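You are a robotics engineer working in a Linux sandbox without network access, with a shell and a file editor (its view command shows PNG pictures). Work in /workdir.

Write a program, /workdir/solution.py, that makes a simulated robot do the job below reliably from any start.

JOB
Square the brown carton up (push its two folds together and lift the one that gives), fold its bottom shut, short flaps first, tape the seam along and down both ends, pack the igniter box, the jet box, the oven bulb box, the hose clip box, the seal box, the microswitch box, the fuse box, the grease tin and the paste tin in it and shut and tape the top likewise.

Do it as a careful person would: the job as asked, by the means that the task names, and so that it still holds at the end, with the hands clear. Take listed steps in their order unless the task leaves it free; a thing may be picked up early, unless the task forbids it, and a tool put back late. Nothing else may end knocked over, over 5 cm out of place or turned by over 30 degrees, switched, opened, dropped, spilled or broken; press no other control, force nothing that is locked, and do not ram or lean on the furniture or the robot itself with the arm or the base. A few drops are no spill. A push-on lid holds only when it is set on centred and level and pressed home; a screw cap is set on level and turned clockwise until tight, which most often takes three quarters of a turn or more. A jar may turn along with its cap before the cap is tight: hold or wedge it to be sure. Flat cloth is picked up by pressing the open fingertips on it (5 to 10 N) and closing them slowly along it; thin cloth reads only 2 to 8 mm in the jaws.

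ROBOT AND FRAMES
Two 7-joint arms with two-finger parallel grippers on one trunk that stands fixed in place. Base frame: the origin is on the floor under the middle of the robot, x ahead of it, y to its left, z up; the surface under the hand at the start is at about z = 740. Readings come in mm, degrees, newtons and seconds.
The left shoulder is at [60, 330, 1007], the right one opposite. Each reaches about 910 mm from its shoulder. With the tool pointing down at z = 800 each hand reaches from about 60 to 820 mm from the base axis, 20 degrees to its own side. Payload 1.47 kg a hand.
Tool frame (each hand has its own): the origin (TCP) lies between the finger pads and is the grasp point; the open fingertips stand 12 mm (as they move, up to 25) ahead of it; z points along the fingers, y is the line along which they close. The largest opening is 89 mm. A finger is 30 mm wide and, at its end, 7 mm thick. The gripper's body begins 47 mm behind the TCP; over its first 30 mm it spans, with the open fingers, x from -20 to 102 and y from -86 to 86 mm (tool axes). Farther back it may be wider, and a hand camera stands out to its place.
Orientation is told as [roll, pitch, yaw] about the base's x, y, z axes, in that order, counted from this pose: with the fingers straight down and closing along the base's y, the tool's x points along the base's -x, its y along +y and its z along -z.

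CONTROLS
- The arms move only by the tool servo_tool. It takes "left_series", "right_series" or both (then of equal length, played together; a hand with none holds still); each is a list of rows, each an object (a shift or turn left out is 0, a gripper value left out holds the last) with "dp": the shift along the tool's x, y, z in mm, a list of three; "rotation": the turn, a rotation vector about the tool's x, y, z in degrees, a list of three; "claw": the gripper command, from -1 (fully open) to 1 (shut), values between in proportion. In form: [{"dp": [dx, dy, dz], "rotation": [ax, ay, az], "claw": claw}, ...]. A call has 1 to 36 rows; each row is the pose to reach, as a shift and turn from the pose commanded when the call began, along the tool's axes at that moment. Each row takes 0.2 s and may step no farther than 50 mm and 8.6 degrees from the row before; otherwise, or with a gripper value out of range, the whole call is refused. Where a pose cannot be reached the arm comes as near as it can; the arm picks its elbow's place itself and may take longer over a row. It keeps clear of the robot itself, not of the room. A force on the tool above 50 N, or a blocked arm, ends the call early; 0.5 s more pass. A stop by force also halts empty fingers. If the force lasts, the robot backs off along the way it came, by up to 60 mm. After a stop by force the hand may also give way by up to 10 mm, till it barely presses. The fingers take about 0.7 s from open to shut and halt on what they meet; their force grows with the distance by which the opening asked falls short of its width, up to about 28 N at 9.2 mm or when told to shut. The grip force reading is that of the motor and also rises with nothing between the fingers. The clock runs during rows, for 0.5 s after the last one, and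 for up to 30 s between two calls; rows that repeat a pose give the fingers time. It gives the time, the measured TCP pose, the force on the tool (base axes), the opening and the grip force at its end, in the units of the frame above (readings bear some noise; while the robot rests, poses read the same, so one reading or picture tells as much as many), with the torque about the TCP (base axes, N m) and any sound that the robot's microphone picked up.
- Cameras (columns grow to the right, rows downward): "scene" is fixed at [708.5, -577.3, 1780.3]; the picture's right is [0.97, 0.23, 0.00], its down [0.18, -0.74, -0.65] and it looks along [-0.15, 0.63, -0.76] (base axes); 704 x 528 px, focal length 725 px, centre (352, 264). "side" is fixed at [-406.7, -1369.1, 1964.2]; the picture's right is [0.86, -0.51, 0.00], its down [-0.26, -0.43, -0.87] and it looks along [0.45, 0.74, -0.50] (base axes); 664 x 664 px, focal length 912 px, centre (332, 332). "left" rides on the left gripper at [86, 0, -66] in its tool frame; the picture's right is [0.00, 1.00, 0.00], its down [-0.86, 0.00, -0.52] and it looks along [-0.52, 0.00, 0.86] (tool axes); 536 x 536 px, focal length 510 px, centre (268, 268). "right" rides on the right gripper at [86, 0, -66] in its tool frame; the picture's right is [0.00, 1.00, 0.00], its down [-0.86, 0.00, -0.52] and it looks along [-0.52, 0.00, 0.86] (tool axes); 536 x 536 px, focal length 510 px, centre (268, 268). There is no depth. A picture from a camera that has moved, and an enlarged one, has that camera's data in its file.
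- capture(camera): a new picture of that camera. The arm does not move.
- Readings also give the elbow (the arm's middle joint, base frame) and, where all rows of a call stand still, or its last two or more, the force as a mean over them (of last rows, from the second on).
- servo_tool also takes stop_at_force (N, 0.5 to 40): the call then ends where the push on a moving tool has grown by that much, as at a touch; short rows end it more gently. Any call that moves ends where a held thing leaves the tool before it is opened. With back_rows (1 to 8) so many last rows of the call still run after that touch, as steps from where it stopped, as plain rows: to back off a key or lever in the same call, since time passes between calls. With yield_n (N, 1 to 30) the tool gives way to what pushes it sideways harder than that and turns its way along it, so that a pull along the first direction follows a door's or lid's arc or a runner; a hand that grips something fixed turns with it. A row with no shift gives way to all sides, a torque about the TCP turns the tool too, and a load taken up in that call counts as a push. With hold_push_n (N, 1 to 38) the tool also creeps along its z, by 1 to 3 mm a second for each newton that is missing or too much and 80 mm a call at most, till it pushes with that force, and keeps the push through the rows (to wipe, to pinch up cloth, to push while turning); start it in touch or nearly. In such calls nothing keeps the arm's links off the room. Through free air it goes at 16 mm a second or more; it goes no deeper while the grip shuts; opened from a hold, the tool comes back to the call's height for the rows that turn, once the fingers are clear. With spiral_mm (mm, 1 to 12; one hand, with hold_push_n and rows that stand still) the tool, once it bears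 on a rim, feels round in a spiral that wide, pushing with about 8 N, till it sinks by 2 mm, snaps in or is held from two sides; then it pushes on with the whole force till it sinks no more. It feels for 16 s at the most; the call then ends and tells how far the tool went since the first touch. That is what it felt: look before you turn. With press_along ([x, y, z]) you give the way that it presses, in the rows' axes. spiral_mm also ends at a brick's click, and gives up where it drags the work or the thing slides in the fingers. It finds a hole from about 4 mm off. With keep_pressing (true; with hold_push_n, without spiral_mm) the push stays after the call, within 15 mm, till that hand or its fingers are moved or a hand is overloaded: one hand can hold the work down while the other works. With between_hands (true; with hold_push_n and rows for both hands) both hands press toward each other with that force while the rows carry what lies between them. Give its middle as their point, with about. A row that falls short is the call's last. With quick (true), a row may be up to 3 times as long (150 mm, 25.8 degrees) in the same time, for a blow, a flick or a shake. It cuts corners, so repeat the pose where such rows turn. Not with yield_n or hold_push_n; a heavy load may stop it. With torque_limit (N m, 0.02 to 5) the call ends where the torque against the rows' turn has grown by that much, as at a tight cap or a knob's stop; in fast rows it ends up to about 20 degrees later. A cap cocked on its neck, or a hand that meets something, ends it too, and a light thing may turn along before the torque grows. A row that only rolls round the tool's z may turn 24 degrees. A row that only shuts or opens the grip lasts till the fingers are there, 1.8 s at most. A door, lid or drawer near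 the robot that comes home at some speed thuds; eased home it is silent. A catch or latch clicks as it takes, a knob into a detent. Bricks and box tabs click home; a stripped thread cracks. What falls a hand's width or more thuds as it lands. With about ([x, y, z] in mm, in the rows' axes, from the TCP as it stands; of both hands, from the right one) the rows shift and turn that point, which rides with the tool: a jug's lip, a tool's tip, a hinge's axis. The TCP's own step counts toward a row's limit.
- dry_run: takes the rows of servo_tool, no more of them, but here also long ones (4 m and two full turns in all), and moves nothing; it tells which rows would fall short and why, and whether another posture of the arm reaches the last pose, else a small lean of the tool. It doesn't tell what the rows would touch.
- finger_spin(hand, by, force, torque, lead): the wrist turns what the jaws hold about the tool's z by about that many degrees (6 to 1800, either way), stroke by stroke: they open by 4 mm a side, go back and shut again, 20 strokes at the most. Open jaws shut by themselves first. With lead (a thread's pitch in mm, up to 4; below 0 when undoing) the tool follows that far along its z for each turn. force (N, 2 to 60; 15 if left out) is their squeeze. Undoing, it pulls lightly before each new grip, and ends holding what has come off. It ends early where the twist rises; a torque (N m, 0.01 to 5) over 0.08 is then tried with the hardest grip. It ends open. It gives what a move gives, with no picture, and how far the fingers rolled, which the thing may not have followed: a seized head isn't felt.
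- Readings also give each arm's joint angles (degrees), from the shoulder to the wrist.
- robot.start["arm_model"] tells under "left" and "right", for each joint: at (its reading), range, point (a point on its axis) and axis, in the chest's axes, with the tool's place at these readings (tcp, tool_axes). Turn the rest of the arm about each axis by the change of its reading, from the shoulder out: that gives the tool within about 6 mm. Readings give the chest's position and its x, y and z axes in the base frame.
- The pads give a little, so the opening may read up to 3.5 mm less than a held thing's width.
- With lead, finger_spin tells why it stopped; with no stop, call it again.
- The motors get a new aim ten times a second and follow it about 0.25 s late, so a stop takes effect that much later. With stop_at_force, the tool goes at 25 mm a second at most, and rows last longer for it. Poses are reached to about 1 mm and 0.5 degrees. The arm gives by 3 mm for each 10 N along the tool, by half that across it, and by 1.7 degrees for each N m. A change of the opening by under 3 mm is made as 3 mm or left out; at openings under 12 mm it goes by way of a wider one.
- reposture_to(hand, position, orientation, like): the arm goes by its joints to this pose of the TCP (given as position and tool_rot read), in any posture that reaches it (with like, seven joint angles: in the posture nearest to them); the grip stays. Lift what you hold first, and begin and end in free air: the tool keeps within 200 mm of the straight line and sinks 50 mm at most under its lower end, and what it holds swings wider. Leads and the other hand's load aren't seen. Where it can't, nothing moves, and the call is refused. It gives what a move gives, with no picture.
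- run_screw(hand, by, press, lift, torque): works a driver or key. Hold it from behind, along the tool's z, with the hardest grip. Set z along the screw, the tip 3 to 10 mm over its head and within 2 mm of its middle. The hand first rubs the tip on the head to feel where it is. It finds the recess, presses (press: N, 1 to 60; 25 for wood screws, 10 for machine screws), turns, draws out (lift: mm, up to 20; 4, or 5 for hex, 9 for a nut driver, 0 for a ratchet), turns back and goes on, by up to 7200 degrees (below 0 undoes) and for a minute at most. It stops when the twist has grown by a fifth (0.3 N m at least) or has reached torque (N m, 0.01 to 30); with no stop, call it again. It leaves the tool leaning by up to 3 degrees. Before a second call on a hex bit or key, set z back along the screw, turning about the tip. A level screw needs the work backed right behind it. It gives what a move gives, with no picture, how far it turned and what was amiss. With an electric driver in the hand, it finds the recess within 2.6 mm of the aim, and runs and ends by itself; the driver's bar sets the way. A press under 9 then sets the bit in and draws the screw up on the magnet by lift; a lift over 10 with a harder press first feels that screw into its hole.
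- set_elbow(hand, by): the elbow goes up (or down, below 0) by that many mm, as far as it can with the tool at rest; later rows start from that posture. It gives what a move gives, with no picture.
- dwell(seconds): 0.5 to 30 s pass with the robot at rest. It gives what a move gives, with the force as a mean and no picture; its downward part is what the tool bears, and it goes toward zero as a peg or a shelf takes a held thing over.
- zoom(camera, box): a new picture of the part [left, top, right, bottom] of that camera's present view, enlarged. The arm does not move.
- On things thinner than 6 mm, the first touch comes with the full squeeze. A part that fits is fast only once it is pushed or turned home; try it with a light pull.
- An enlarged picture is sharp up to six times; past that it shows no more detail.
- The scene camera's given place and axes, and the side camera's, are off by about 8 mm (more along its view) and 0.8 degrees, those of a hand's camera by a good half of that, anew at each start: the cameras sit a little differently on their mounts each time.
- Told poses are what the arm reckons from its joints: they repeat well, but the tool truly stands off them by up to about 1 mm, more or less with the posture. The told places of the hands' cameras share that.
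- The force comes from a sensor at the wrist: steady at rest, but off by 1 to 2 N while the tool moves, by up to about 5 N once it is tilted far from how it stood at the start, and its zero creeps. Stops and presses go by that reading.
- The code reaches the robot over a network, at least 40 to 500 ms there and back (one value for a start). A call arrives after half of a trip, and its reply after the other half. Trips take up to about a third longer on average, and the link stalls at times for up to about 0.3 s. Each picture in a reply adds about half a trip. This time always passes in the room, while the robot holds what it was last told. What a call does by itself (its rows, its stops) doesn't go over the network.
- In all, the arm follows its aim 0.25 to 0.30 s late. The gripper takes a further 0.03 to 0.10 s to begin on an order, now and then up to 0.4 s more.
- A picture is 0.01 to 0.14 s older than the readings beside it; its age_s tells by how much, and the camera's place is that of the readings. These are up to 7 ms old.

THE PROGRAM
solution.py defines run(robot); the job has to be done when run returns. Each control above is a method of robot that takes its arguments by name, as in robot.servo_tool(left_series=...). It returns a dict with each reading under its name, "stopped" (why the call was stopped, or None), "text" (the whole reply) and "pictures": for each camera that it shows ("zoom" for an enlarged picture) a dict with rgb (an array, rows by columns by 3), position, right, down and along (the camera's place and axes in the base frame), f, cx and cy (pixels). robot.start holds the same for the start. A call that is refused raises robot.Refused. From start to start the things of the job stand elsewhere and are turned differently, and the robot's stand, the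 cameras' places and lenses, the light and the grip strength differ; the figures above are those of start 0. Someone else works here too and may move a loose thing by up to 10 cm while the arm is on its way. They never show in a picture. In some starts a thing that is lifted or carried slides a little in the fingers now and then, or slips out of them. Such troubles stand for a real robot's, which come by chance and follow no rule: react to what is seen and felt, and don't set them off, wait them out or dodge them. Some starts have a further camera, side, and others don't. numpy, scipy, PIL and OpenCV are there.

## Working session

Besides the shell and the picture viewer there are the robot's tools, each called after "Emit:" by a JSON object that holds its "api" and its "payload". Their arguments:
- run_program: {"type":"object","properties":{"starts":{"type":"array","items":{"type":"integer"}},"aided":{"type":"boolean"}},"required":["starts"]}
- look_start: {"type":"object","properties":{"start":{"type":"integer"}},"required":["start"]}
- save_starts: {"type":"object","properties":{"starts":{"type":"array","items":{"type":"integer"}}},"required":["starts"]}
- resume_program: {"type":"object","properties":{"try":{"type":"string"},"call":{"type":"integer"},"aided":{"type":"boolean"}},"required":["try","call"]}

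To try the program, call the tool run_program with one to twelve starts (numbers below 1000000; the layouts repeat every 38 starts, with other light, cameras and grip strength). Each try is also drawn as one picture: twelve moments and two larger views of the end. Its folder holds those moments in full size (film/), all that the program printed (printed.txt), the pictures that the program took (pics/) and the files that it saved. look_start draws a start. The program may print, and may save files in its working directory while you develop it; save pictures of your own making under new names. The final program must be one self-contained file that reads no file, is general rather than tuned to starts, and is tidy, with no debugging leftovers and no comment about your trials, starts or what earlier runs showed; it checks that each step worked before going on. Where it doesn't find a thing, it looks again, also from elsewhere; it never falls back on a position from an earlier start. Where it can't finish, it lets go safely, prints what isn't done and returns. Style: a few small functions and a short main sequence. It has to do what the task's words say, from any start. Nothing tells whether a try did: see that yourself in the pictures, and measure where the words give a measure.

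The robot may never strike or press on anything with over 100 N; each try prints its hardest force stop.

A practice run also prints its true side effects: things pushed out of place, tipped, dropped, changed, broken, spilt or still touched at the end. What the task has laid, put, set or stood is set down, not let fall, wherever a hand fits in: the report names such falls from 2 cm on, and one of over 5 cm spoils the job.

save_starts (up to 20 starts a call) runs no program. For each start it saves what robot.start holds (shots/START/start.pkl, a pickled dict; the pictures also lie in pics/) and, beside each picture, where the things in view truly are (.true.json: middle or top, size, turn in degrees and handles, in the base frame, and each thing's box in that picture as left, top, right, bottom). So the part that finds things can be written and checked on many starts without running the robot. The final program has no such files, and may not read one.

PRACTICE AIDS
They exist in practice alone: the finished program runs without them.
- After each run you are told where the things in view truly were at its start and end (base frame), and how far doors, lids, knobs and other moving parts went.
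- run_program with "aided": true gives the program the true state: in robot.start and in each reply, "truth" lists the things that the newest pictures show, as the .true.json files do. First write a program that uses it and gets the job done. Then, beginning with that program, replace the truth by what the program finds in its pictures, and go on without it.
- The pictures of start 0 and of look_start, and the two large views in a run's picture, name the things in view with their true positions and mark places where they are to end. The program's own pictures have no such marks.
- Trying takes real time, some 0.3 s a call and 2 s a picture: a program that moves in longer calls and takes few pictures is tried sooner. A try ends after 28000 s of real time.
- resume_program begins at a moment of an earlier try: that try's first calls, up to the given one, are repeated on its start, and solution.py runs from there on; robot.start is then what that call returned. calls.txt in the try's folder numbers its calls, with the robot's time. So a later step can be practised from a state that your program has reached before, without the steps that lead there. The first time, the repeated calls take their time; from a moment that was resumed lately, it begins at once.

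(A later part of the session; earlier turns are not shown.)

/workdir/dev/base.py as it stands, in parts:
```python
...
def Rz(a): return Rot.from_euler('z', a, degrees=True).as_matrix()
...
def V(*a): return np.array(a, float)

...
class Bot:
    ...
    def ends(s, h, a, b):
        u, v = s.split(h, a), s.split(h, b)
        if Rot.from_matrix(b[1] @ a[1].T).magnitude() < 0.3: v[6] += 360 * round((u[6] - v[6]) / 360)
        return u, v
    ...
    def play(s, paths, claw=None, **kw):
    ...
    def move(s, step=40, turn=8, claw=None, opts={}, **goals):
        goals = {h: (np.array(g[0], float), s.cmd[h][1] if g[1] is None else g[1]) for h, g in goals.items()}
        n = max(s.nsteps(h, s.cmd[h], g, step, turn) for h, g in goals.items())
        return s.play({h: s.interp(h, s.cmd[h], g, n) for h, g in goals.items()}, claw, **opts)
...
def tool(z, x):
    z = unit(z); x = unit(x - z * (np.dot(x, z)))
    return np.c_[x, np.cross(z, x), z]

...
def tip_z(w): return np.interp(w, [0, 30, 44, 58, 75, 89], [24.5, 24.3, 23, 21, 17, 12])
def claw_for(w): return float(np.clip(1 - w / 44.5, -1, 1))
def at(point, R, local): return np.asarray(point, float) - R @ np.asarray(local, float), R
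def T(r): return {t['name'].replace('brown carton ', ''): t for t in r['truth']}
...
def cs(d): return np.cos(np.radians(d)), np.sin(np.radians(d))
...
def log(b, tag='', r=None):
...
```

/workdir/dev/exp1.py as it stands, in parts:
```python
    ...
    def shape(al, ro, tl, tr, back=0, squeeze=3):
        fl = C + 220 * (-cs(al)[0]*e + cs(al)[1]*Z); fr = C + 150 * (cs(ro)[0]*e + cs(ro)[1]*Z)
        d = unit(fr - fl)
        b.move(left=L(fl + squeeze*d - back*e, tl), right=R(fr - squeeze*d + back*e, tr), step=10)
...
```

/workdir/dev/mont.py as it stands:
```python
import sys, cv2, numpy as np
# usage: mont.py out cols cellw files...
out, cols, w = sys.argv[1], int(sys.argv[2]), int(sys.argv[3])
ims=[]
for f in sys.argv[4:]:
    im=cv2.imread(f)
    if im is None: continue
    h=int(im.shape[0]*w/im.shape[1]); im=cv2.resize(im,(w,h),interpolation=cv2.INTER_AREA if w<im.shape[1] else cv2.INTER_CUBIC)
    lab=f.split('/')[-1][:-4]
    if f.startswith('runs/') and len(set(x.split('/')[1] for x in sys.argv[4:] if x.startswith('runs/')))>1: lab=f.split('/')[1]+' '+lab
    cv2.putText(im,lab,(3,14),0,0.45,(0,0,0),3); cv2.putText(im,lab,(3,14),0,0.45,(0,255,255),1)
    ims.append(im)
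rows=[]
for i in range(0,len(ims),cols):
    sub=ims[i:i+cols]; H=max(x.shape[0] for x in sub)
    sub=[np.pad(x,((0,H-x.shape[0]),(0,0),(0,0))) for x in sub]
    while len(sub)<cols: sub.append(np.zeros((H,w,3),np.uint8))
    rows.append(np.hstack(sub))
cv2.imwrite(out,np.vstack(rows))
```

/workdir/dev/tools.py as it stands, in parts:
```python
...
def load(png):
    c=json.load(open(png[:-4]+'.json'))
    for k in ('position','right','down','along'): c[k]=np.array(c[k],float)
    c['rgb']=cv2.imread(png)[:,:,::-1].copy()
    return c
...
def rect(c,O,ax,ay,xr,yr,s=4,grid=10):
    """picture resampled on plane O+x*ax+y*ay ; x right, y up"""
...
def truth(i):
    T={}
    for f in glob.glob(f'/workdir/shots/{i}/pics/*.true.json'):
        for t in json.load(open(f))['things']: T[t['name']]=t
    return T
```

Emit:
{"api": "resume_program", "payload": {"try": "016_start0", "call": 40, "aided": true}}

```text
start 0: the program ran to its end; ended at 183 s after 21 calls; force stops 0; side effects: none; picture: runs/018_start0/film.png
truly, at the start (base frame, mm): brown carton middle [531.0, 194.0, 742.0], turned -84.0 degrees; igniter box middle [415.0, 498.0, 758.0], turned 102.0 degrees; brown carton inside top [486.0, 189.0, 818.0], turned -84.0 degrees; jet box middle [410.0, 366.0, 754.0], turned -19.0 degrees; oven bulb box middle [585.0, 366.0, 757.0], turned 128.0 degrees; hose clip box middle [502.0, 397.0, 756.0], turned 27.0 degrees; seal box middle [772.0, 372.0, 753.0], turned -25.0 degrees; microswitch box middle [759.0, 484.0, 755.0], turned 145.0 degrees; fuse box middle [678.0, 444.0, 752.0], turned 139.0 degrees; grease tin middle [735.0, 207.0, 756.0], turned 112.0 degrees; paste tin middle [697.0, 341.0, 756.0], turned 111.0 degrees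; brown carton back bottom flap middle [458.0, 35.0, 751.0], turned to 0.0 degrees (shut 90.0, open 0.0); brown carton right bottom flap middle [466.0, 1.0, 744.0], turned to -0.0 degrees (shut 90.0, open 0.0); brown carton back wall middle [547.0, 45.0, 751.0], turned to 178.0 degrees (shut 90.0, open 0.0); brown carton right wall middle [550.0, 10.0, 744.0], turned to 2.0 degrees (shut 90.0, open 0.0); brown carton back top flap middle [635.0, 54.0, 751.0], turned to 0.0 degrees (shut 90.0, open 0.0)
truly, at the end (base frame, mm): brown carton middle [540.0, 177.0, 866.0], turned -179.0 degrees; igniter box middle [415.0, 498.0, 758.0], turned 102.0 degrees; jet box middle [410.0, 366.0, 754.0], turned -19.0 degrees; oven bulb box middle [585.0, 366.0, 757.0], turned 128.0 degrees; hose clip box middle [502.0, 397.0, 756.0], turned 27.0 degrees; seal box middle [772.0, 372.0, 753.0], turned -25.0 degrees; microswitch box middle [759.0, 484.0, 755.0], turned 145.0 degrees; fuse box middle [678.0, 444.0, 752.0], turned 139.0 degrees; grease tin middle [735.0, 207.0, 756.0], turned 112.0 degrees; paste tin middle [697.0, 341.0, 756.0], turned 111.0 degrees; brown carton front bottom flap middle [540.0, 147.0, 941.0], turned to 52.2 degrees (shut 90.0, open 0.0); brown carton back bottom flap middle [539.0, 53.0, 940.0], turned to 52.5 degrees (shut 90.0, open 0.0); brown carton right bottom flap middle [466.0, 98.0, 915.0], turned to 87.8 degrees (shut 90.0, open 0.0); brown carton back wall middle [540.0, 23.0, 866.0], turned to 91.0 degrees (shut 90.0, open 0.0); brown carton right wall middle [428.0, 98.0, 866.0], turned to 89.0 degrees (shut 90.0, open 0.0); brown carton left bottom flap middle [613.0, 102.0, 914.0], turned to 89.2 degrees (shut 90.0, open 0.0)
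truly, parts that move: brown carton back bottom flap turns from 90 (shut) to 0 (open) degrees: 0 at the start, 0 to 90.3 on the way, 52.5 at the end; brown carton right bottom flap turns from 90 (shut) to 0 (open) degrees: -0 at the start, -0 to 90 on the way, 87.8 at the end; brown carton back wall turns from 90 (shut) to 0 (open) degrees: 178 at the start, 90.8 to 178 on the way, 91 at the end; brown carton right wall turns from 90 (shut) to 0 (open) degrees: 2 at the start, 2 to 89.2 on the way, 89 at the end; brown carton back top flap turns from 90 (shut) to 0 (open) degrees: 0 at the start, 0 to 0 on the way, 0 at the end; brown carton left bottom flap turns from 90 (shut) to 0 (open) degrees: 89.2 at the start, 89.1 to 90.1 on the way, 89.2 at the end; brown carton left wall turns from 90 (shut) to 0 (open) degrees: 89.2 at the start, 88.8 to 89.2 on the way, 88.8 at the end; brown carton front bottom flap turns from 90 (shut) to 0 (open) degrees: -0 at the start, -0 to 90.3 on the way, 52.2 at the end
=91 right_wall=89 ELB[280.0, 430.0, 1180.9][103.2, -299.1, 1300.1] ([540.0, 184.0, 866.0], -180.0, 90) 
elbow left [280.0, 430.0, 1180.9] [192.1, 310.9, 1273.0] [3.3, 16.6, 12.8, 77.7, -3.6, 85.9, 15.8] None
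elbow right [103.2, -299.1, 1300.1] [103.2, -299.1, 1300.1] [34.6, 0.1, 1.2, 98.2, -0.2, 81.5, -144.2] None
near F [-0.9, 1.3, -1.2] [-0.2, -0.2, -0.6] back_wall=91 left_b=89 right_b=88 left_wall=89 right_wall=89 ([540.0, 184.0, 866.0], -180.0, 90) 
10 F [-0.9, 5.2, -1.2] [0.0, -4.2, -0.9] front_b=7 back_b=7 back_wall=91 left_b=89 right_b=88 left_wall=89 right_wall=89 ([541.0, 185.0, 871.0], -180.0, 90) 
30 F [-0.4, 9.3, -1.7] [-0.1, -8.4, -0.9] front_b=24 back_b=27 back_wall=91 right_b=88 left_b=89 left_wall=89 right_wall=89 ERR-l[2. 6. 0.]/1 ERR-r[ 3. -6. -1.]/0 ([541.0, 183.0, 871.0], -179.0, 91) 
60 F [0.0, 7.7, 1.8] [0.7, -5.2, 2.4] front_b=51 back_b=58 right_b=88 left_b=89 back_wall=91 left_wall=89 right_wall=89 ERR-l[2. 5. 3.]/0 ERR-r[ 3. -3.  3.]/0 ([542.0, 178.0, 866.0], -179.0, 90) 
80 F [-1.9, 9.5, 7.5] [-2.0, -7.0, 6.4] front_b=61 back_b=69 left_b=89 right_b=89 back_wall=91 left_wall=89 right_wall=89 ERR-l[2. 5. 6.]/1 ERR-r[ 2. -4.  6.]/0 ([542.0, 179.0, 866.0], -179.0, 90) 
90 F [-3.2, 8.1, 10.7] [0.0, -4.7, 6.3] front_b=69 back_b=78 left_b=89 right_b=89 back_wall=91 left_wall=89 right_wall=89 ERR-l[2. 5. 9.]/1 ERR-r[ 3. -3.  7.]/0 ([542.0, 178.0, 866.0], -179.0, 90) 
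95 F [-3.6, 8.1, 10.5] [0.1, -4.7, 6.6] back_b=84 front_b=78 left_b=89 right_b=89 back_wall=91 left_wall=89 right_wall=89 ERR-l[3. 4. 8.]/0 ERR-r[ 3. -2.  6.]/0 ([542.0, 178.0, 866.0], -179.0, 90) 
100 F [-3.6, 7.0, 10.0] [0.1, -3.9, 6.6] back_b=88 front_b=85 left_b=90 right_b=90 back_wall=91 left_wall=89 right_wall=89 ERR-l[3. 3. 8.]/0 ERR-r[ 3. -1.  7.]/0 ([542.0, 177.0, 866.0], -179.0, 90) 
110 F [-6.3, 7.5, 16.3] [-0.6, -5.3, 11.7] back_b=90 front_b=90 left_b=90 right_b=90 back_wall=91 left_wall=89 right_wall=89 ERR-l[ 3.  3. 12.]/1 ERR-r[ 3. -2. 11.]/1 ([542.0, 177.0, 866.0], -179.0, 90) 
dwell F [-6.2, 7.5, 16.4] [-0.5, -5.1, 11.9] back_b=90 front_b=90 left_b=90 right_b=90 back_wall=91 left_wall=89 ERR-l[ 3.  3. 12.]/1 ERR-r[ 3. -2. 11.]/1 ([542.0, 177.0, 866.0], -179.0, 90) 
released F [-0.4, 1.5, -1.3] [0.1, -0.2, -0.5] back_b=52 front_b=52 back_wall=91 right_b=88 left_b=89 right_wall=89 ([540.0, 177.0, 866.0], -179.0, 90) 
away F [0.4, 0.4, 0.2] [0.0, 0.5, -0.7] front_b=52 back_b=52 right_b=88 back_wall=91 right_wall=89 left_b=89 ([540.0, 177.0, 866.0], -179.0, 90)
```

```bash
cd /workdir
tail -3 runs/018_start0/calls.txt; python - <<'EOF'
import json
t=json.load(open('shots/0/pics/000_scene.true.json')) if __import__('os').path.exists('shots/0/pics/000_scene.true.json') else None
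import glob
for f in glob.glob('shots/0/**/*.true.json',recursive=True):
    for x in json.load(open(f)):
        if 'gun' in x['name'] or 'tape' in x['name']: print(f,x)
EOF
cat > dev/exp5.py <<'EOF'
X, Y = V(1,0,0), V(0,1,0)
ROLLER = V(141.5, -50.5, 0); GRIP = V(-52, -18.5, 0)
G_TOOL = np.c_[X, -Y, -Z]
def gun_pose(roller, beta, u=-X):
    c, s = cs(beta)
    gx = -Z*c - u*s; gz = np.cross(Z, u); G = np.c_[gx, np.cross(gz, gx), gz]
    return roller + G @ (GRIP - ROLLER), G @ G_TOOL

def take_gun(b):
    g = T(b.r.capture(camera='scene')).get('tape gun') or T(b.r.capture(camera='side'))['tape gun']; print(g)
    G = Rz(g['yaw']); p = V(*g['centre'][:2], 770) + G @ GRIP
    b.move(right=(p + 150*Z, G @ G_TOOL), claw={'right': claw_for(60)})
    b.move(right=(p, None), step=20); log(b, 'at gun')
    b.play({'right': [b.cmd['right']]*5}, claw={'right': 1}); print(b.last['right_grip_width'], b.last['right_grasp_force'])
    b.move(right=(p + 100*Z, None), step=10); r = b.r.dwell(seconds=1); log(b, 'lifted', r); print(r['right_torque'])
    print(T(b.r.capture(camera='scene')).get('tape gun'))
    b.move(right=(V(500, -150, 1100), None), step=25)
    b.move(right=gun_pose(V(690, 100, 960), 0), step=25, turn=6); log(b, 'pre'); print(b.last['text'])
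    print(T(b.r.capture(camera='scene')).get('tape gun'))

def hold(b, P):
    R = tool(-Z*cs(20)[0] + X*cs(20)[1], X)
    pose = lambda z: at(P - 85*X + z*Z, R, V(-15, 0, tip_z(70)))
    b.move(left=pose(110), claw={'left': claw_for(70)})
    for z in (40, 20, 5, 0, -4, -8):
        b.move(left=pose(z), step=8); log(b, z)

def run(robot):
    b = Bot(robot); P = V(540, 100, 918.8)
    take_gun(b); hold(b, P)
    b.move(right=gun_pose(P + (113.6+12+10)*X - 50*Z, 0), step=15); log(b, 'beside')
    r = b.r.capture(camera='scene'); print(T(r).get('tape gun'))
    b.r.capture(camera='side')
EOF
cat dev/base.py dev/exp5.py > solution.py
```

```text
59 180.7 s servo_tool
60 182.4 s servo_tool
61 182.6 s captureTraceback (most recent call last):
  File "<stdin>", line 6, in <module>
TypeError: string indices must be integers, not 'str'
```

```bash
cd /workdir; cat dev/tools.py; python - <<'EOF'
import json,glob
for f in glob.glob('shots/0/**/*.true.json',recursive=True):
    d=json.load(open(f)); print(f, d.keys())
    for k,v in d.items():
        if isinstance(v,list):
            print([x['name'] for x in v])
            for x in v:
                if 'gun' in x['name'] or 'tape' in x['name']: print(x)
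EOF
```

```text
import sys, json, pickle, glob, numpy as np, cv2
sys.path.insert(0,'/workdir/dev')
from scipy.spatial.transform import Rotation as Rot
def load(png):
    c=json.load(open(png[:-4]+'.json'))
    for k in ('position','right','down','along'): c[k]=np.array(c[k],float)
    c['rgb']=cv2.imread(png)[:,:,::-1].copy()
    return c
def proj(c,P):
    d=np.asarray(P,float)-c['position']; z=d@c['along']
    return np.stack([c['cx']+c['f']*(d@c['right'])/z, c['cy']+c['f']*(d@c['down'])/z],-1)
def ray(c,u,v): return c['along']+c['right']*(u-c['cx'])/c['f']+c['down']*(v-c['cy'])/c['f']
def onz(c,u,v,z):
    d=ray(c,u,v); return c['position']+d*(z-c['position'][2])/d[2]
def rect(c,O,ax,ay,xr,yr,s=4,grid=10):
    """picture resampled on plane O+x*ax+y*ay ; x right, y up"""
    xs=np.arange(xr[0],xr[1],1/s); ys=np.arange(yr[1],yr[0],-1/s)
    X,Y=np.meshgrid(xs,ys); P=np.asarray(O,float)+X[...,None]*np.asarray(ax,float)+Y[...,None]*np.asarray(ay,float)
    uv=(proj(c,P)-0.5).astype(np.float32)
    im=cv2.remap(c['rgb'][:,:,::-1].copy(),uv[...,0],uv[...,1],cv2.INTER_CUBIC)
    if grid:
        ov=im.copy()
        for x in range(int(np.ceil(xr[0]/grid))*grid,int(xr[1]),grid):
            u=int(round((x-xr[0])*s)); cv2.line(ov,(u,0),(u,im.shape[0]),(0,255,0) if x%(5*grid)==0 else (255,255,0),1)
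        for y in range(int(np.ceil(yr[0]/grid))*grid,int(yr[1]),grid):
            v=int(round((yr[1]-y)*s)); cv2.line(ov,(0,v),(im.shape[1],v),(0,255,0) if y%(5*grid)==0 else (255,255,0),1)
        im=cv2.addWeighted(im,0.75,ov,0.25,0)
        for x in range(int(np.ceil(xr[0]/grid/2))*grid*2,int(xr[1]),grid*2): cv2.putText(im,str(x),(int((x-xr[0])*s)+1,10),0,0.35,(0,255,255),1)
        for y in range(int(np.ceil(yr[0]/grid/2))*grid*2,int(yr[1]),grid*2): cv2.putText(im,str(y),(1,int((yr[1]-y)*s)-1),0,0.35,(0,255,255),1)
    return im
def start(i): return pickle.load(open(f'/workdir/shots/{i}/start.pkl','rb'))
def truth(i):
    T={}
    for f in glob.glob(f'/workdir/shots/{i}/pics/*.true.json'):
        for t in json.load(open(f))['things']: T[t['name']]=t
    return T
shots/0/pics/000_side.true.json dict_keys(['time_s', 'things'])
['brown carton', 'igniter box', 'brown carton inside', 'jet box', 'oven bulb box', 'hose clip box', 'seal box', 'microswitch box', 'fuse box', 'grease tin', 'paste tin', 'brown carton back bottom flap', 'brown carton right bottom flap', 'brown carton back wall', 'brown carton right wall', 'brown carton back top flap']
shots/0/pics/000_scene.true.json dict_keys(['time_s', 'things'])
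['brown carton', 'igniter box', 'brown carton inside', 'jet box', 'oven bulb box', 'hose clip box', 'seal box', 'microswitch box', 'fuse box', 'grease tin', 'paste tin', 'brown carton back bottom flap', 'brown carton right bottom flap', 'brown carton back wall', 'brown carton right wall', 'brown carton back top flap']
shots/0/pics/000_right.true.json dict_keys(['time_s', 'things'])
['brown carton', 'igniter box', 'brown carton inside', 'jet box', 'oven bulb box', 'hose clip box', 'seal box', 'microswitch box', 'fuse box', 'grease tin', 'paste tin', 'brown carton back bottom flap', 'brown carton right bottom flap', 'brown carton back wall', 'brown carton right wall', 'brown carton back top flap']
shots/0/pics/000_left.true.json dict_keys(['time_s', 'things'])
['brown carton', 'igniter box', 'brown carton inside', 'jet box', 'oven bulb box', 'hose clip box', 'seal box', 'microswitch box', 'fuse box', 'grease tin', 'paste tin', 'brown carton back bottom flap', 'brown carton right bottom flap', 'brown carton back wall', 'brown carton right wall', 'brown carton back top flap']
```

```bash
cd /workdir; python - <<'EOF'
import sys; sys.path.insert(0,'dev')
from tools import *
n=0
for i in range(38):
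    T=truth(i)
    g=[t for k,t in T.items() if 'gun' in k or 'tape' in k]
    c=T.get('brown carton')
    print(i, c and (c['centre'][:2], c['yaw']), g and (g[0]['name'], g[0]['centre'], g[0]['yaw']))
    if g and n==0: print(g[0]); n=1
EOF
grep -l "tape" runs/*/printed.txt | head; grep -ho "tape[^;]*;" runs/*/*.txt | sort | uniq -c | head
```

```text
0 ([531.0, 194.0], -84.0) []
1 ([524.0, 95.0], -90.0) []
2 None []
3 ([519.0, 98.0], -91.0) []
4 None []
5 ([582.0, 132.0], -103.0) []
6 ([582.0, 98.0], -94.0) []
7 ([583.0, 158.0], -89.0) []
8 ([625.0, 150.0], -89.0) ('red tape gun', [684.0, -204.0, 769.0], 22.0)
{'name': 'red tape gun', 'centre': [684.0, -204.0, 769.0], 'size': [307.0, 125.0, 58.0], 'yaw': 22.0, 'tilt': 0, 'foot_top_z': [740.0, 798.0], 'handles': [[604.0, -255.0, 769.0]]}
9 ([500.0, 188.0], -94.0) []
10 ([475.0, 241.0], -56.0) []
11 ([461.0, 90.0], -95.0) []
12 ([609.0, 136.0], -67.0) []
13 ([514.0, 51.0], -73.0) []
14 ([524.0, 245.0], -90.0) ('red tape gun', [538.0, -135.0, 769.0], 0.0)
15 ([524.0, 145.0], -90.0) []
16 ([553.0, 160.0], -66.0) []
17 ([536.0, 143.0], -99.0) []
18 ([519.0, 119.0], -90.0) []
19 ([481.0, 40.0], -73.0) []
20 ([624.0, 95.0], -90.0) []
21 ([519.0, 196.0], -87.0) ('red tape gun', [529.0, -134.0, 769.0], -3.0)
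22 ([490.0, 184.0], -59.0) []
23 ([552.0, 202.0], -94.0) ('red tape gun', [516.0, -130.0, 769.0], -3.0)
24 ([511.0, 72.0], -80.0) []
25 ([524.0, 195.0], -90.0) []
26 ([574.0, 145.0], -90.0) []
27 ([469.0, 228.0], -85.0) []
28 None []
29 ([598.0, 82.0], -71.0) []
30 ([592.0, 69.0], -81.0) []
31 ([624.0, 95.0], -90.0) []
32 ([456.0, 119.0], -66.0) []
33 ([562.0, 47.0], -84.0) []
34 None []
35 ([547.0, 192.0], -102.0) []
36 ([524.0, 195.0], -90.0) []
37 ([576.0, 128.0], -70.0) []
runs/003_start0/printed.txt
```

```bash
cd /workdir; grep -o "{'name': 'red tape gun[^}]*}" runs/003_start0/printed.txt | head -2;  grep -i "tape" runs/003_start0/printed.txt | head -3 | cut -c1-400
```

```text
{'name': 'red tape gun', 'centre': [514.0, -174.0, 769.0], 'size': [307.0, 125.0, 58.0], 'yaw': -2.0, 'tilt': 0, 'foot_top_z': [740.0, 798.0], 'handles': [[421.0, -189.0, 769.0]]}
{'name': 'red tape gun', 'centre': [514.0, -174.0, 769.0], 'size': [307.0, 125.0, 58.0], 'yaw': -2.0, 'tilt': 0, 'foot_top_z': [740.0, 798.0], 'handles': [[421.0, -189.0, 769.0]]}
```

```bash
cd /workdir; python - <<'EOF'
s=open('dev/exp5.py').read()
s=s.replace("g = T(b.r.capture(camera='scene')).get('tape gun') or T(b.r.capture(camera='side'))['tape gun']; print(g)","g = dict(centre=[514,-174], yaw=-2)")
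s=s.replace("'tape gun'","'red tape gun'")
open('dev/exp5.py','w').write(s)
EOF
cat dev/base.py dev/exp5.py > solution.py
```

```text
(no output)
```

Emit:
{"api": "resume_program", "payload": {"try": "018_start0", "call": 60, "aided": true}}

```text
start 0: the program ran to its end; ended at 219 s after 19 calls; force stops 0; side effects: spares carton back bottom is still touched; spares carton front bottom is still touched; tape gun is still touched; picture: runs/019_start0/film.png
truly, at the start (base frame, mm): brown carton middle [531.0, 194.0, 742.0], turned -84.0 degrees; igniter box middle [415.0, 498.0, 758.0], turned 102.0 degrees; brown carton inside top [486.0, 189.0, 818.0], turned -84.0 degrees; jet box middle [410.0, 366.0, 754.0], turned -19.0 degrees; oven bulb box middle [585.0, 366.0, 757.0], turned 128.0 degrees; hose clip box middle [502.0, 397.0, 756.0], turned 27.0 degrees; seal box middle [772.0, 372.0, 753.0], turned -25.0 degrees; microswitch box middle [759.0, 484.0, 755.0], turned 145.0 degrees; fuse box middle [678.0, 444.0, 752.0], turned 139.0 degrees; grease tin middle [735.0, 207.0, 756.0], turned 112.0 degrees; paste tin middle [697.0, 341.0, 756.0], turned 111.0 degrees; brown carton back bottom flap middle [458.0, 35.0, 751.0], turned to 0.0 degrees (shut 90.0, open 0.0); brown carton right bottom flap middle [466.0, 1.0, 744.0], turned to -0.0 degrees (shut 90.0, open 0.0); brown carton back wall middle [547.0, 45.0, 751.0], turned to 178.0 degrees (shut 90.0, open 0.0); brown carton right wall middle [550.0, 10.0, 744.0], turned to 2.0 degrees (shut 90.0, open 0.0); brown carton back top flap middle [635.0, 54.0, 751.0], turned to 0.0 degrees (shut 90.0, open 0.0)
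truly, at the end (base frame, mm): brown carton middle [540.0, 178.0, 866.0], turned -179.0 degrees; igniter box middle [415.0, 498.0, 758.0], turned 102.0 degrees; brown carton inside top [541.0, 101.0, 911.0], turned -179.0 degrees; jet box middle [410.0, 366.0, 754.0], turned -19.0 degrees; oven bulb box middle [585.0, 366.0, 757.0], turned 128.0 degrees; hose clip box middle [502.0, 397.0, 756.0], turned 27.0 degrees; microswitch box middle [759.0, 484.0, 755.0], turned 145.0 degrees; fuse box middle [678.0, 444.0, 752.0], turned 139.0 degrees; brown carton right bottom flap middle [466.0, 99.0, 913.0], turned to 89.9 degrees (shut 90.0, open 0.0); brown carton right wall middle [428.0, 99.0, 866.0], turned to 89.0 degrees (shut 90.0, open 0.0); brown carton back bottom flap middle [539.0, 62.0, 918.0], turned to 89.4 degrees (shut 90.0, open 0.0); brown carton front bottom flap middle [540.0, 140.0, 917.0], turned to 90.2 degrees (shut 90.0, open 0.0); red tape gun middle [725.0, 129.0, 1003.0], turned 90.0 degrees; brown carton back wall middle [540.0, 24.0, 866.0], turned to 91.0 degrees (shut 90.0, open 0.0); brown carton left bottom flap middle [613.0, 103.0, 913.0], turned to 89.9 degrees (shut 90.0, open 0.0); brown carton right top flap middle [428.0, 100.0, 782.0], turned to 0.4 degrees (shut 90.0, open 0.0)
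truly, parts that move: brown carton back bottom flap turns from 90 (shut) to 0 (open) degrees: 0 at the start, 0 to 90.3 on the way, 89.4 at the end; brown carton right bottom flap turns from 90 (shut) to 0 (open) degrees: -0 at the start, -0 to 90 on the way, 89.9 at the end; brown carton back wall turns from 90 (shut) to 0 (open) degrees: 178 at the start, 90.8 to 178 on the way, 91 at the end; brown carton right wall turns from 90 (shut) to 0 (open) degrees: 2 at the start, 2 to 89.2 on the way, 89 at the end; brown carton back top flap turns from 90 (shut) to 0 (open) degrees: 0 at the start, 0 to 2.1 on the way, 1.4 at the end; brown carton left bottom flap turns from 90 (shut) to 0 (open) degrees: 89.2 at the start, 89.1 to 90.1 on the way, 89.9 at the end; brown carton left wall turns from 90 (shut) to 0 (open) degrees: 89.2 at the start, 88.8 to 89.2 on the way, 89 at the end; brown carton front bottom flap turns from 90 (shut) to 0 (open) degrees: -0 at the start, -0 to 90.3 on the way, 90.2 at the end
.0, -190.0, 896.0]]}
pre F [-0.1, 0.0, 0.4] [-0.4, -0.7, -4.5] front_b=52 left_b=89 back_b=52 left_wall=89 right_b=88 ([540.0, 177.0, 866.0], -179.0, 90) 
time_s: 204.3
left_position: [450.3, 330.2, 1100.5]
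left_tool_rot: [0.0, 0.0, -89.9]
left_wrist_force: [-0.1, 0.0, 0.4]
left_torque: [-0.01, -0.02, 0.01]
left_grip_width: 0.0
left_grasp_force: 22.4
left_joint angles: [-5.9, -16.8, 4.9, 112.2, 1.4, 84.6, 88.8]
left_elbow: [25.9, 321.8, 1303.0]
right_position: [721.7, 100.9, 1152.5]
right_tool_rot: [-41.4, -89.3, 131.5]
right_wrist_force: [-0.4, -0.7, -4.5]
right_torque: [-0.1, 0.1, -0.07]
right_grip_width: 22.1
right_grasp_force: 27.9
right_joint angles: [20.0, 52.8, -6.5, 46.2, 97.0, 74.9, 80.6]
right_elbow: [311.2, -245.1, 1143.1]
right joints allow a turn about the tool's z of: [90.0, -250.0]
chest position: [0.0, -0.0, 1007.0]
chest axes: [[1.0, 0.0, -0.0001], [0.0, 1.0, 0.0], [0.0001, 0.0, 1.0]]
{'name': 'red tape gun', 'centre': [739.0, 128.0, 1095.0], 'size': [307.0, 125.0, 58.0], 'yaw': 89.0, 'tilt': 124, 'foot_top_z': [950.0, 1240.0], 'handles': [[721.0, 76.0, 1172.0]]}
40 F [1.8, 0.7, 0.0] [-0.5, -0.5, -4.7] right_b=88 back_b=52 front_b=52 right_wall=89 back_wall=91 left_b=89 left_wall=89 back_t=2 ([540.0, 177.0, 866.0], -179.0, 90) 
20 F [2.5, -0.3, 4.2] [-0.4, -0.5, -4.8] right_b=88 back_b=62 front_b=63 right_wall=89 back_wall=91 left_b=89 left_wall=89 back_t=2 ([540.0, 178.0, 866.0], -179.0, 90) 
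5 F [1.5, 0.4, 7.5] [-0.5, -0.6, -4.8] right_b=89 back_b=77 front_b=78 right_wall=89 back_wall=91 left_b=89 back_t=1 ERR-l[ 1. -1.  5.]/0 ([540.0, 178.0, 866.0], -179.0, 90) 
0 F [0.7, 0.5, 8.7] [-0.5, -0.6, -4.7] right_b=89 back_b=82 right_wall=89 front_b=83 back_wall=91 left_b=89 back_t=1 ERR-l[ 1. -1.  5.]/0 ([540.0, 178.0, 866.0], -179.0, 90) 
-4 F [2.2, 0.6, 9.8] [-0.4, -0.6, -4.8] right_b=90 right_wall=89 back_b=86 front_b=87 back_wall=91 left_b=90 back_t=1 ERR-l[ 1. -2.  7.]/0 ([540.0, 178.0, 866.0], -179.0, 90) 
-8 F [2.6, 0.5, 11.3] [-0.6, -0.6, -4.8] right_b=90 right_wall=89 back_b=89 front_b=90 back_wall=91 left_b=90 back_t=1 ERR-l[ 1. -2.  8.]/0 ([540.0, 178.0, 866.0], -179.0, 90) 
beside F [2.1, 0.8, 11.0] [-0.4, -0.7, -4.6] right_b=90 right_wall=89 back_b=89 front_b=90 back_wall=91 left_b=90 back_t=1 ERR-l[ 1. -2.  8.]/0 ([540.0, 178.0, 866.0], -179.0, 90) 
{'name': 'red tape gun', 'centre': [725.0, 129.0, 1003.0], 'size': [307.0, 125.0, 58.0], 'yaw': 90.0, 'tilt': 124, 'foot_top_z': [859.0, 1148.0], 'handles': [[707.0, 76.0, 1081.0]]}
```

```bash
cd /workdir; head -c 900 runs/019_start0/printed.txt; ls runs/019_start0/pics/*.png; python dev/mont.py v/a.png 2 700 $(ls runs/019_start0/pics/*.png | tail -2)
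```

```text
at gun F [0.2, 0.1, 0.4] [0.4, 0.4, -0.8] back_t=2 back_wall=91 front_b=52 right_b=88 ([540.0, 177.0, 866.0], -179.0, 90) 
22.1 27.6
lifted F [0.0, 0.2, 0.3] [0.8, -0.1, -2.5] back_wall=91 back_t=2 front_b=52 back_b=52 right_wall=89 ([540.0, 177.0, 866.0], -179.0, 90) 
[-0.23, -0.07, -0.05]
{'name': 'red tape gun', 'centre': [519.0, -175.0, 844.0], 'size': [307.0, 125.0, 58.0], 'yaw': -2.0, 'tilt': 34, 'foot_top_z': [733.0, 954.0], 'handles': [[441.0, -190.0, 896.0]]}
pre F [-0.1, 0.0, 0.4] [-0.4, -0.7, -4.5] front_b=52 left_b=89 back_b=52 left_wall=89 right_b=88 ([540.0, 177.0, 866.0], -179.0, 90) 
time_s: 204.3
left_position: [450.3, 330.2, 1100.5]
left_tool_rot: [0.0, 0.0, -89.9]
left_wrist_force: [-0.1, 0.0, 0.4]
left_torque: [-0.01, -0.02, 0.01]
left_grip_width: 0.0
left_grasp_force: 22.4
left_joint angles: [-5.9, -16.8, 4.9, 112.2, 1.4, 84.6, 88.8]
left_elbow: [25.9, 321.8, 1303.0]runs/019_start0/pics/088_scene.png
runs/019_start0/pics/091_scene.png
runs/019_start0/pics/101_scene.png
runs/019_start0/pics/102_side.png
```

View /workdir/v/a.png

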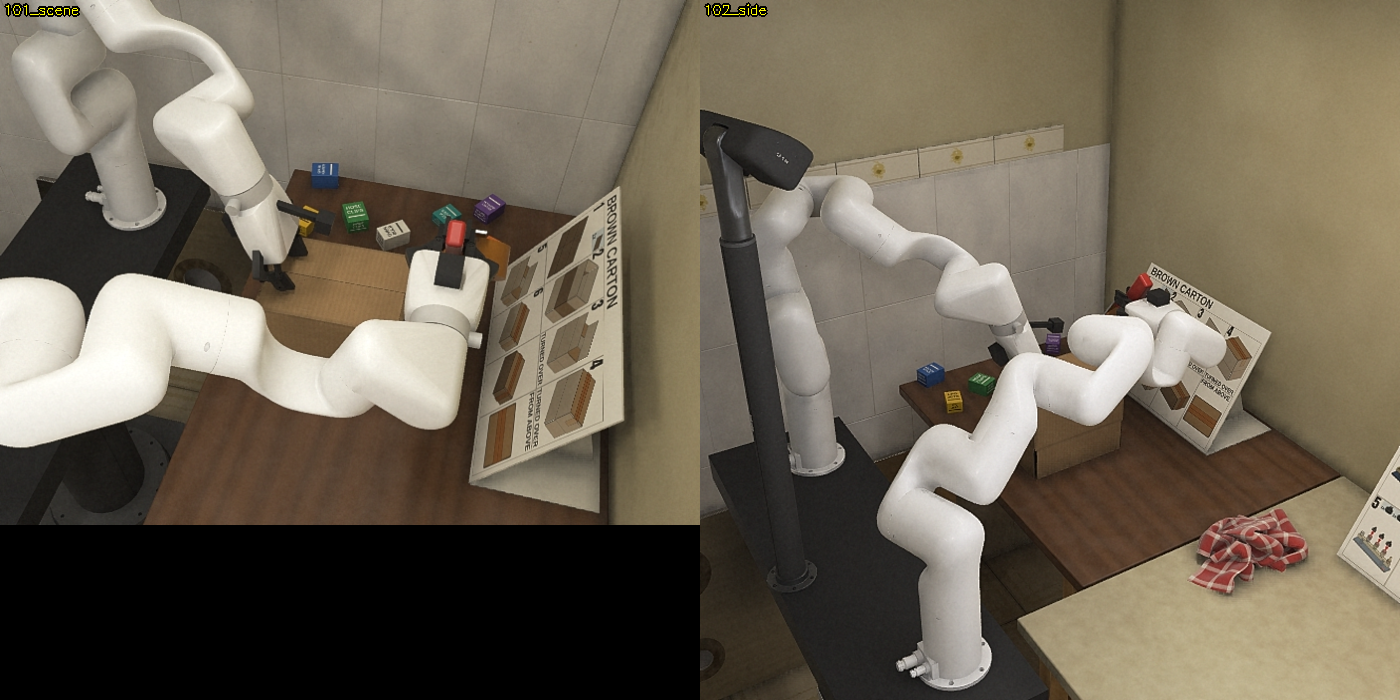

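```bash
cd /workdir
python - <<'EOF'
s=open('dev/exp5.py').read()
s=s.replace("GRIP = V(-52, -18.5, 0)\nG_TOOL = np.c_[X, -Y, -Z]","GRIP = V(-58, -18.5, 4)\nLAM = 48\nG_TOOL = tool(X*cs(LAM)[1] - Z*cs(LAM)[0], X)")
s=s.replace("770) + G @ GRIP","769) + G @ GRIP")
s=s.replace("b.move(right=(p, None), step=20); log(b, 'at gun')","log(b, 'over'); b.move(right=(p + 30*Z, None), step=20); b.move(right=(p, None), step=5); log(b, 'at gun'); print(b.last['right_joint angles'])")
s=s.replace("log(b, 'pre'); print(b.last['text'])","log(b, 'pre'); print(b.last['right_joint angles'], b.last['right_torque'])")
s=s.replace("for z in (40, 20, 5, 0, -4, -8):","for z in (-12,):")
s=s.replace("    b.move(right=(V(500, -150, 1100)","    b.r.capture(camera='right')\n    b.move(right=(V(500, -150, 1100)")
open('dev/exp5.py','w').write(s)
EOF
cat dev/base.py dev/exp5.py > solution.py
```

```text
(no output)
```

Emit:
{"api": "resume_program", "payload": {"try": "018_start0", "call": 60, "aided": true}}

```text
start 0: the program ran to its end; ended at 216 s after 16 calls; force stops 0; side effects: spares carton back bottom is still touched; spares carton front bottom is still touched; tape gun is still touched; picture: runs/020_start0/film.png
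truly, at the start (base frame, mm): brown carton middle [531.0, 194.0, 742.0], turned -84.0 degrees; igniter box middle [415.0, 498.0, 758.0], turned 102.0 degrees; brown carton inside top [486.0, 189.0, 818.0], turned -84.0 degrees; jet box middle [410.0, 366.0, 754.0], turned -19.0 degrees; oven bulb box middle [585.0, 366.0, 757.0], turned 128.0 degrees; hose clip box middle [502.0, 397.0, 756.0], turned 27.0 degrees; seal box middle [772.0, 372.0, 753.0], turned -25.0 degrees; microswitch box middle [759.0, 484.0, 755.0], turned 145.0 degrees; fuse box middle [678.0, 444.0, 752.0], turned 139.0 degrees; grease tin middle [735.0, 207.0, 756.0], turned 112.0 degrees; paste tin middle [697.0, 341.0, 756.0], turned 111.0 degrees; brown carton back bottom flap middle [458.0, 35.0, 751.0], turned to 0.0 degrees (shut 90.0, open 0.0); brown carton right bottom flap middle [466.0, 1.0, 744.0], turned to -0.0 degrees (shut 90.0, open 0.0); brown carton back wall middle [547.0, 45.0, 751.0], turned to 178.0 degrees (shut 90.0, open 0.0); brown carton right wall middle [550.0, 10.0, 744.0], turned to 2.0 degrees (shut 90.0, open 0.0); brown carton back top flap middle [635.0, 54.0, 751.0], turned to 0.0 degrees (shut 90.0, open 0.0)
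truly, at the end (base frame, mm): brown carton middle [540.0, 177.0, 866.0], turned -179.0 degrees; igniter box middle [415.0, 498.0, 758.0], turned 102.0 degrees; jet box middle [410.0, 366.0, 754.0], turned -19.0 degrees; oven bulb box middle [585.0, 366.0, 757.0], turned 128.0 degrees; hose clip box middle [502.0, 397.0, 756.0], turned 27.0 degrees; seal box middle [772.0, 372.0, 753.0], turned -25.0 degrees; microswitch box middle [759.0, 484.0, 755.0], turned 145.0 degrees; fuse box middle [678.0, 444.0, 752.0], turned 139.0 degrees; brown carton right bottom flap middle [466.0, 98.0, 913.0], turned to 90.0 degrees (shut 90.0, open 0.0); brown carton right wall middle [428.0, 98.0, 866.0], turned to 88.9 degrees (shut 90.0, open 0.0); red tape gun middle [729.0, 40.0, 1006.0], turned -22.0 degrees; brown carton back bottom flap middle [539.0, 61.0, 917.0], turned to 90.3 degrees (shut 90.0, open 0.0); brown carton front bottom flap middle [540.0, 138.0, 917.0], turned to 90.3 degrees (shut 90.0, open 0.0); brown carton back wall middle [540.0, 23.0, 866.0], turned to 91.1 degrees (shut 90.0, open 0.0); brown carton left bottom flap middle [613.0, 101.0, 913.0], turned to 90.0 degrees (shut 90.0, open 0.0); brown carton right top flap middle [428.0, 98.0, 782.0], turned to 0.4 degrees (shut 90.0, open 0.0)
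truly, parts that move: brown carton back bottom flap turns from 90 (shut) to 0 (open) degrees: 0 at the start, 0 to 90.3 on the way, 90.3 at the end; brown carton right bottom flap turns from 90 (shut) to 0 (open) degrees: -0 at the start, -0 to 90 on the way, 90 at the end; brown carton back wall turns from 90 (shut) to 0 (open) degrees: 178 at the start, 91 to 178 on the way, 91.1 at the end; brown carton right wall turns from 90 (shut) to 0 (open) degrees: 2 at the start, 2 to 89 on the way, 88.9 at the end; brown carton back top flap turns from 90 (shut) to 0 (open) degrees: 0 at the start, 0 to 2.2 on the way, 2.2 at the end; brown carton front bottom flap turns from 90 (shut) to 0 (open) degrees: 52.2 at the start, 52.2 to 90.3 on the way, 90.3 at the end; brown carton left bottom flap turns from 90 (shut) to 0 (open) degrees: 89.2 at the start, 89.2 to 90 on the way, 90 at the end; brown carton right top flap turns from 90 (shut) to 0 (open) degrees: 0.4 at the start, 0.4 to 0.4 on the way, 0.4 at the end
over F [0.0, 0.1, 0.6] [0.1, -0.5, -0.3] back_wall=91 front_b=52 back_b=52 back_t=2 right_b=88 right_wall=89 ([540.0, 177.0, 866.0], -179.0, 90) 
at gun F [-0.2, 0.2, 0.5] [-0.2, -0.1, -0.3] back_t=2 back_wall=91 front_b=52 right_b=88 ([540.0, 177.0, 866.0], -179.0, 90) 
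[25.2, 9.1, -0.2, 151.2, -139.8, 31.4, 162.7]
22.1 28.2
lifted F [0.0, -0.1, 0.3] [-0.1, -0.4, -4.4] back_wall=91 back_t=2 front_b=52 back_b=52 right_wall=89 right_b=88 ([540.0, 177.0, 866.0], -179.0, 90) 
[-0.03, 0.31, 0.03]
{'name': 'red tape gun', 'centre': [514.0, -175.0, 869.0], 'size': [307.0, 125.0, 58.0], 'yaw': -1.0, 'tilt': 0, 'foot_top_z': [840.0, 898.0], 'handles': [[420.0, -190.0, 869.0]]}
pre F [0.2, 0.0, 0.5] [-0.3, 0.5, -4.9] left_b=89 back_b=52 front_b=52 left_wall=89 right_b=88 ERR-r[-40. -42. -12.]/22 ([540.0, 177.0, 866.0], -179.0, 90) ['each, approached as far as the arm can: row 22 (row 22: the arm is stretched; short by 8.0 mm and 2.0 degrees)']
[24.9, 51.4, -9.1, 21.9, 35.6, 85.6, 98.8] [0.07, 0.15, -0.02]
{'name': 'red tape gun', 'centre': [716.0, 54.0, 1096.0], 'size': [307.0, 125.0, 58.0], 'yaw': -22.0, 'tilt': 80, 'foot_top_z': [928.0, 1263.0], 'handles': [[671.0, 62.0, 1179.0]]}
-12 F [1.0, 1.9, 16.5] [-0.1, 0.1, -4.6] right_b=90 right_wall=89 back_b=90 front_b=90 back_wall=91 left_b=90 back_t=2 left_wall=89 ERR-l[ 1. -2. 11.]/1 ERR-r[-40. -42. -12.]/21 ([540.0, 177.0, 866.0], -179.0, 90) 
beside F [0.5, 1.9, 16.4] [0.1, -0.3, -4.1] right_b=90 right_wall=89 back_b=90 front_b=90 back_wall=91 left_b=90 back_t=2 left_wall=89 ERR-l[ 1. -2. 10.]/1 ERR-r[-12. -56. -10.]/21 ([540.0, 177.0, 866.0], -179.0, 90) 
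{'name': 'red tape gun', 'centre': [729.0, 40.0, 1007.0], 'size': [307.0, 125.0, 58.0], 'yaw': -22.0, 'tilt': 80, 'foot_top_z': [839.0, 1174.0], 'handles': [[684.0, 48.0, 1090.0]]}
```

```bash
cd /workdir
python - <<'EOF'
import sys; sys.path.insert(0,'dev')
from tools import *
tiles=[]
for i in range(38):
    c=load(f'shots/{i}/pics/000_scene.png')
    # image: x up, y left
    im=rect(c,[0,0,740],[0,-1,0],[1,0,0],(-700,450),(200,1050),s=0.24,grid=0)
    for x in (400,600,800): cv2.line(im,(0,int((1050-x)*.24)),(im.shape[1],int((1050-x)*.24)),(0,255,0),1)
    for y in (0,500): cv2.line(im,(int((700-y)*.24),0),(int((700-y)*.24),im.shape[0]),(0,255,255),1)
    cv2.putText(im,str(i),(3,14),0,0.5,(0,255,255),2)
    tiles.append(im)
tiles+= [tiles[0]*0]*4
cv2.imwrite('v/a.png',np.vstack([np.hstack(tiles[r*6:r*6+6]) for r in range(7)]))
EOF
```

```text
(no output)
```

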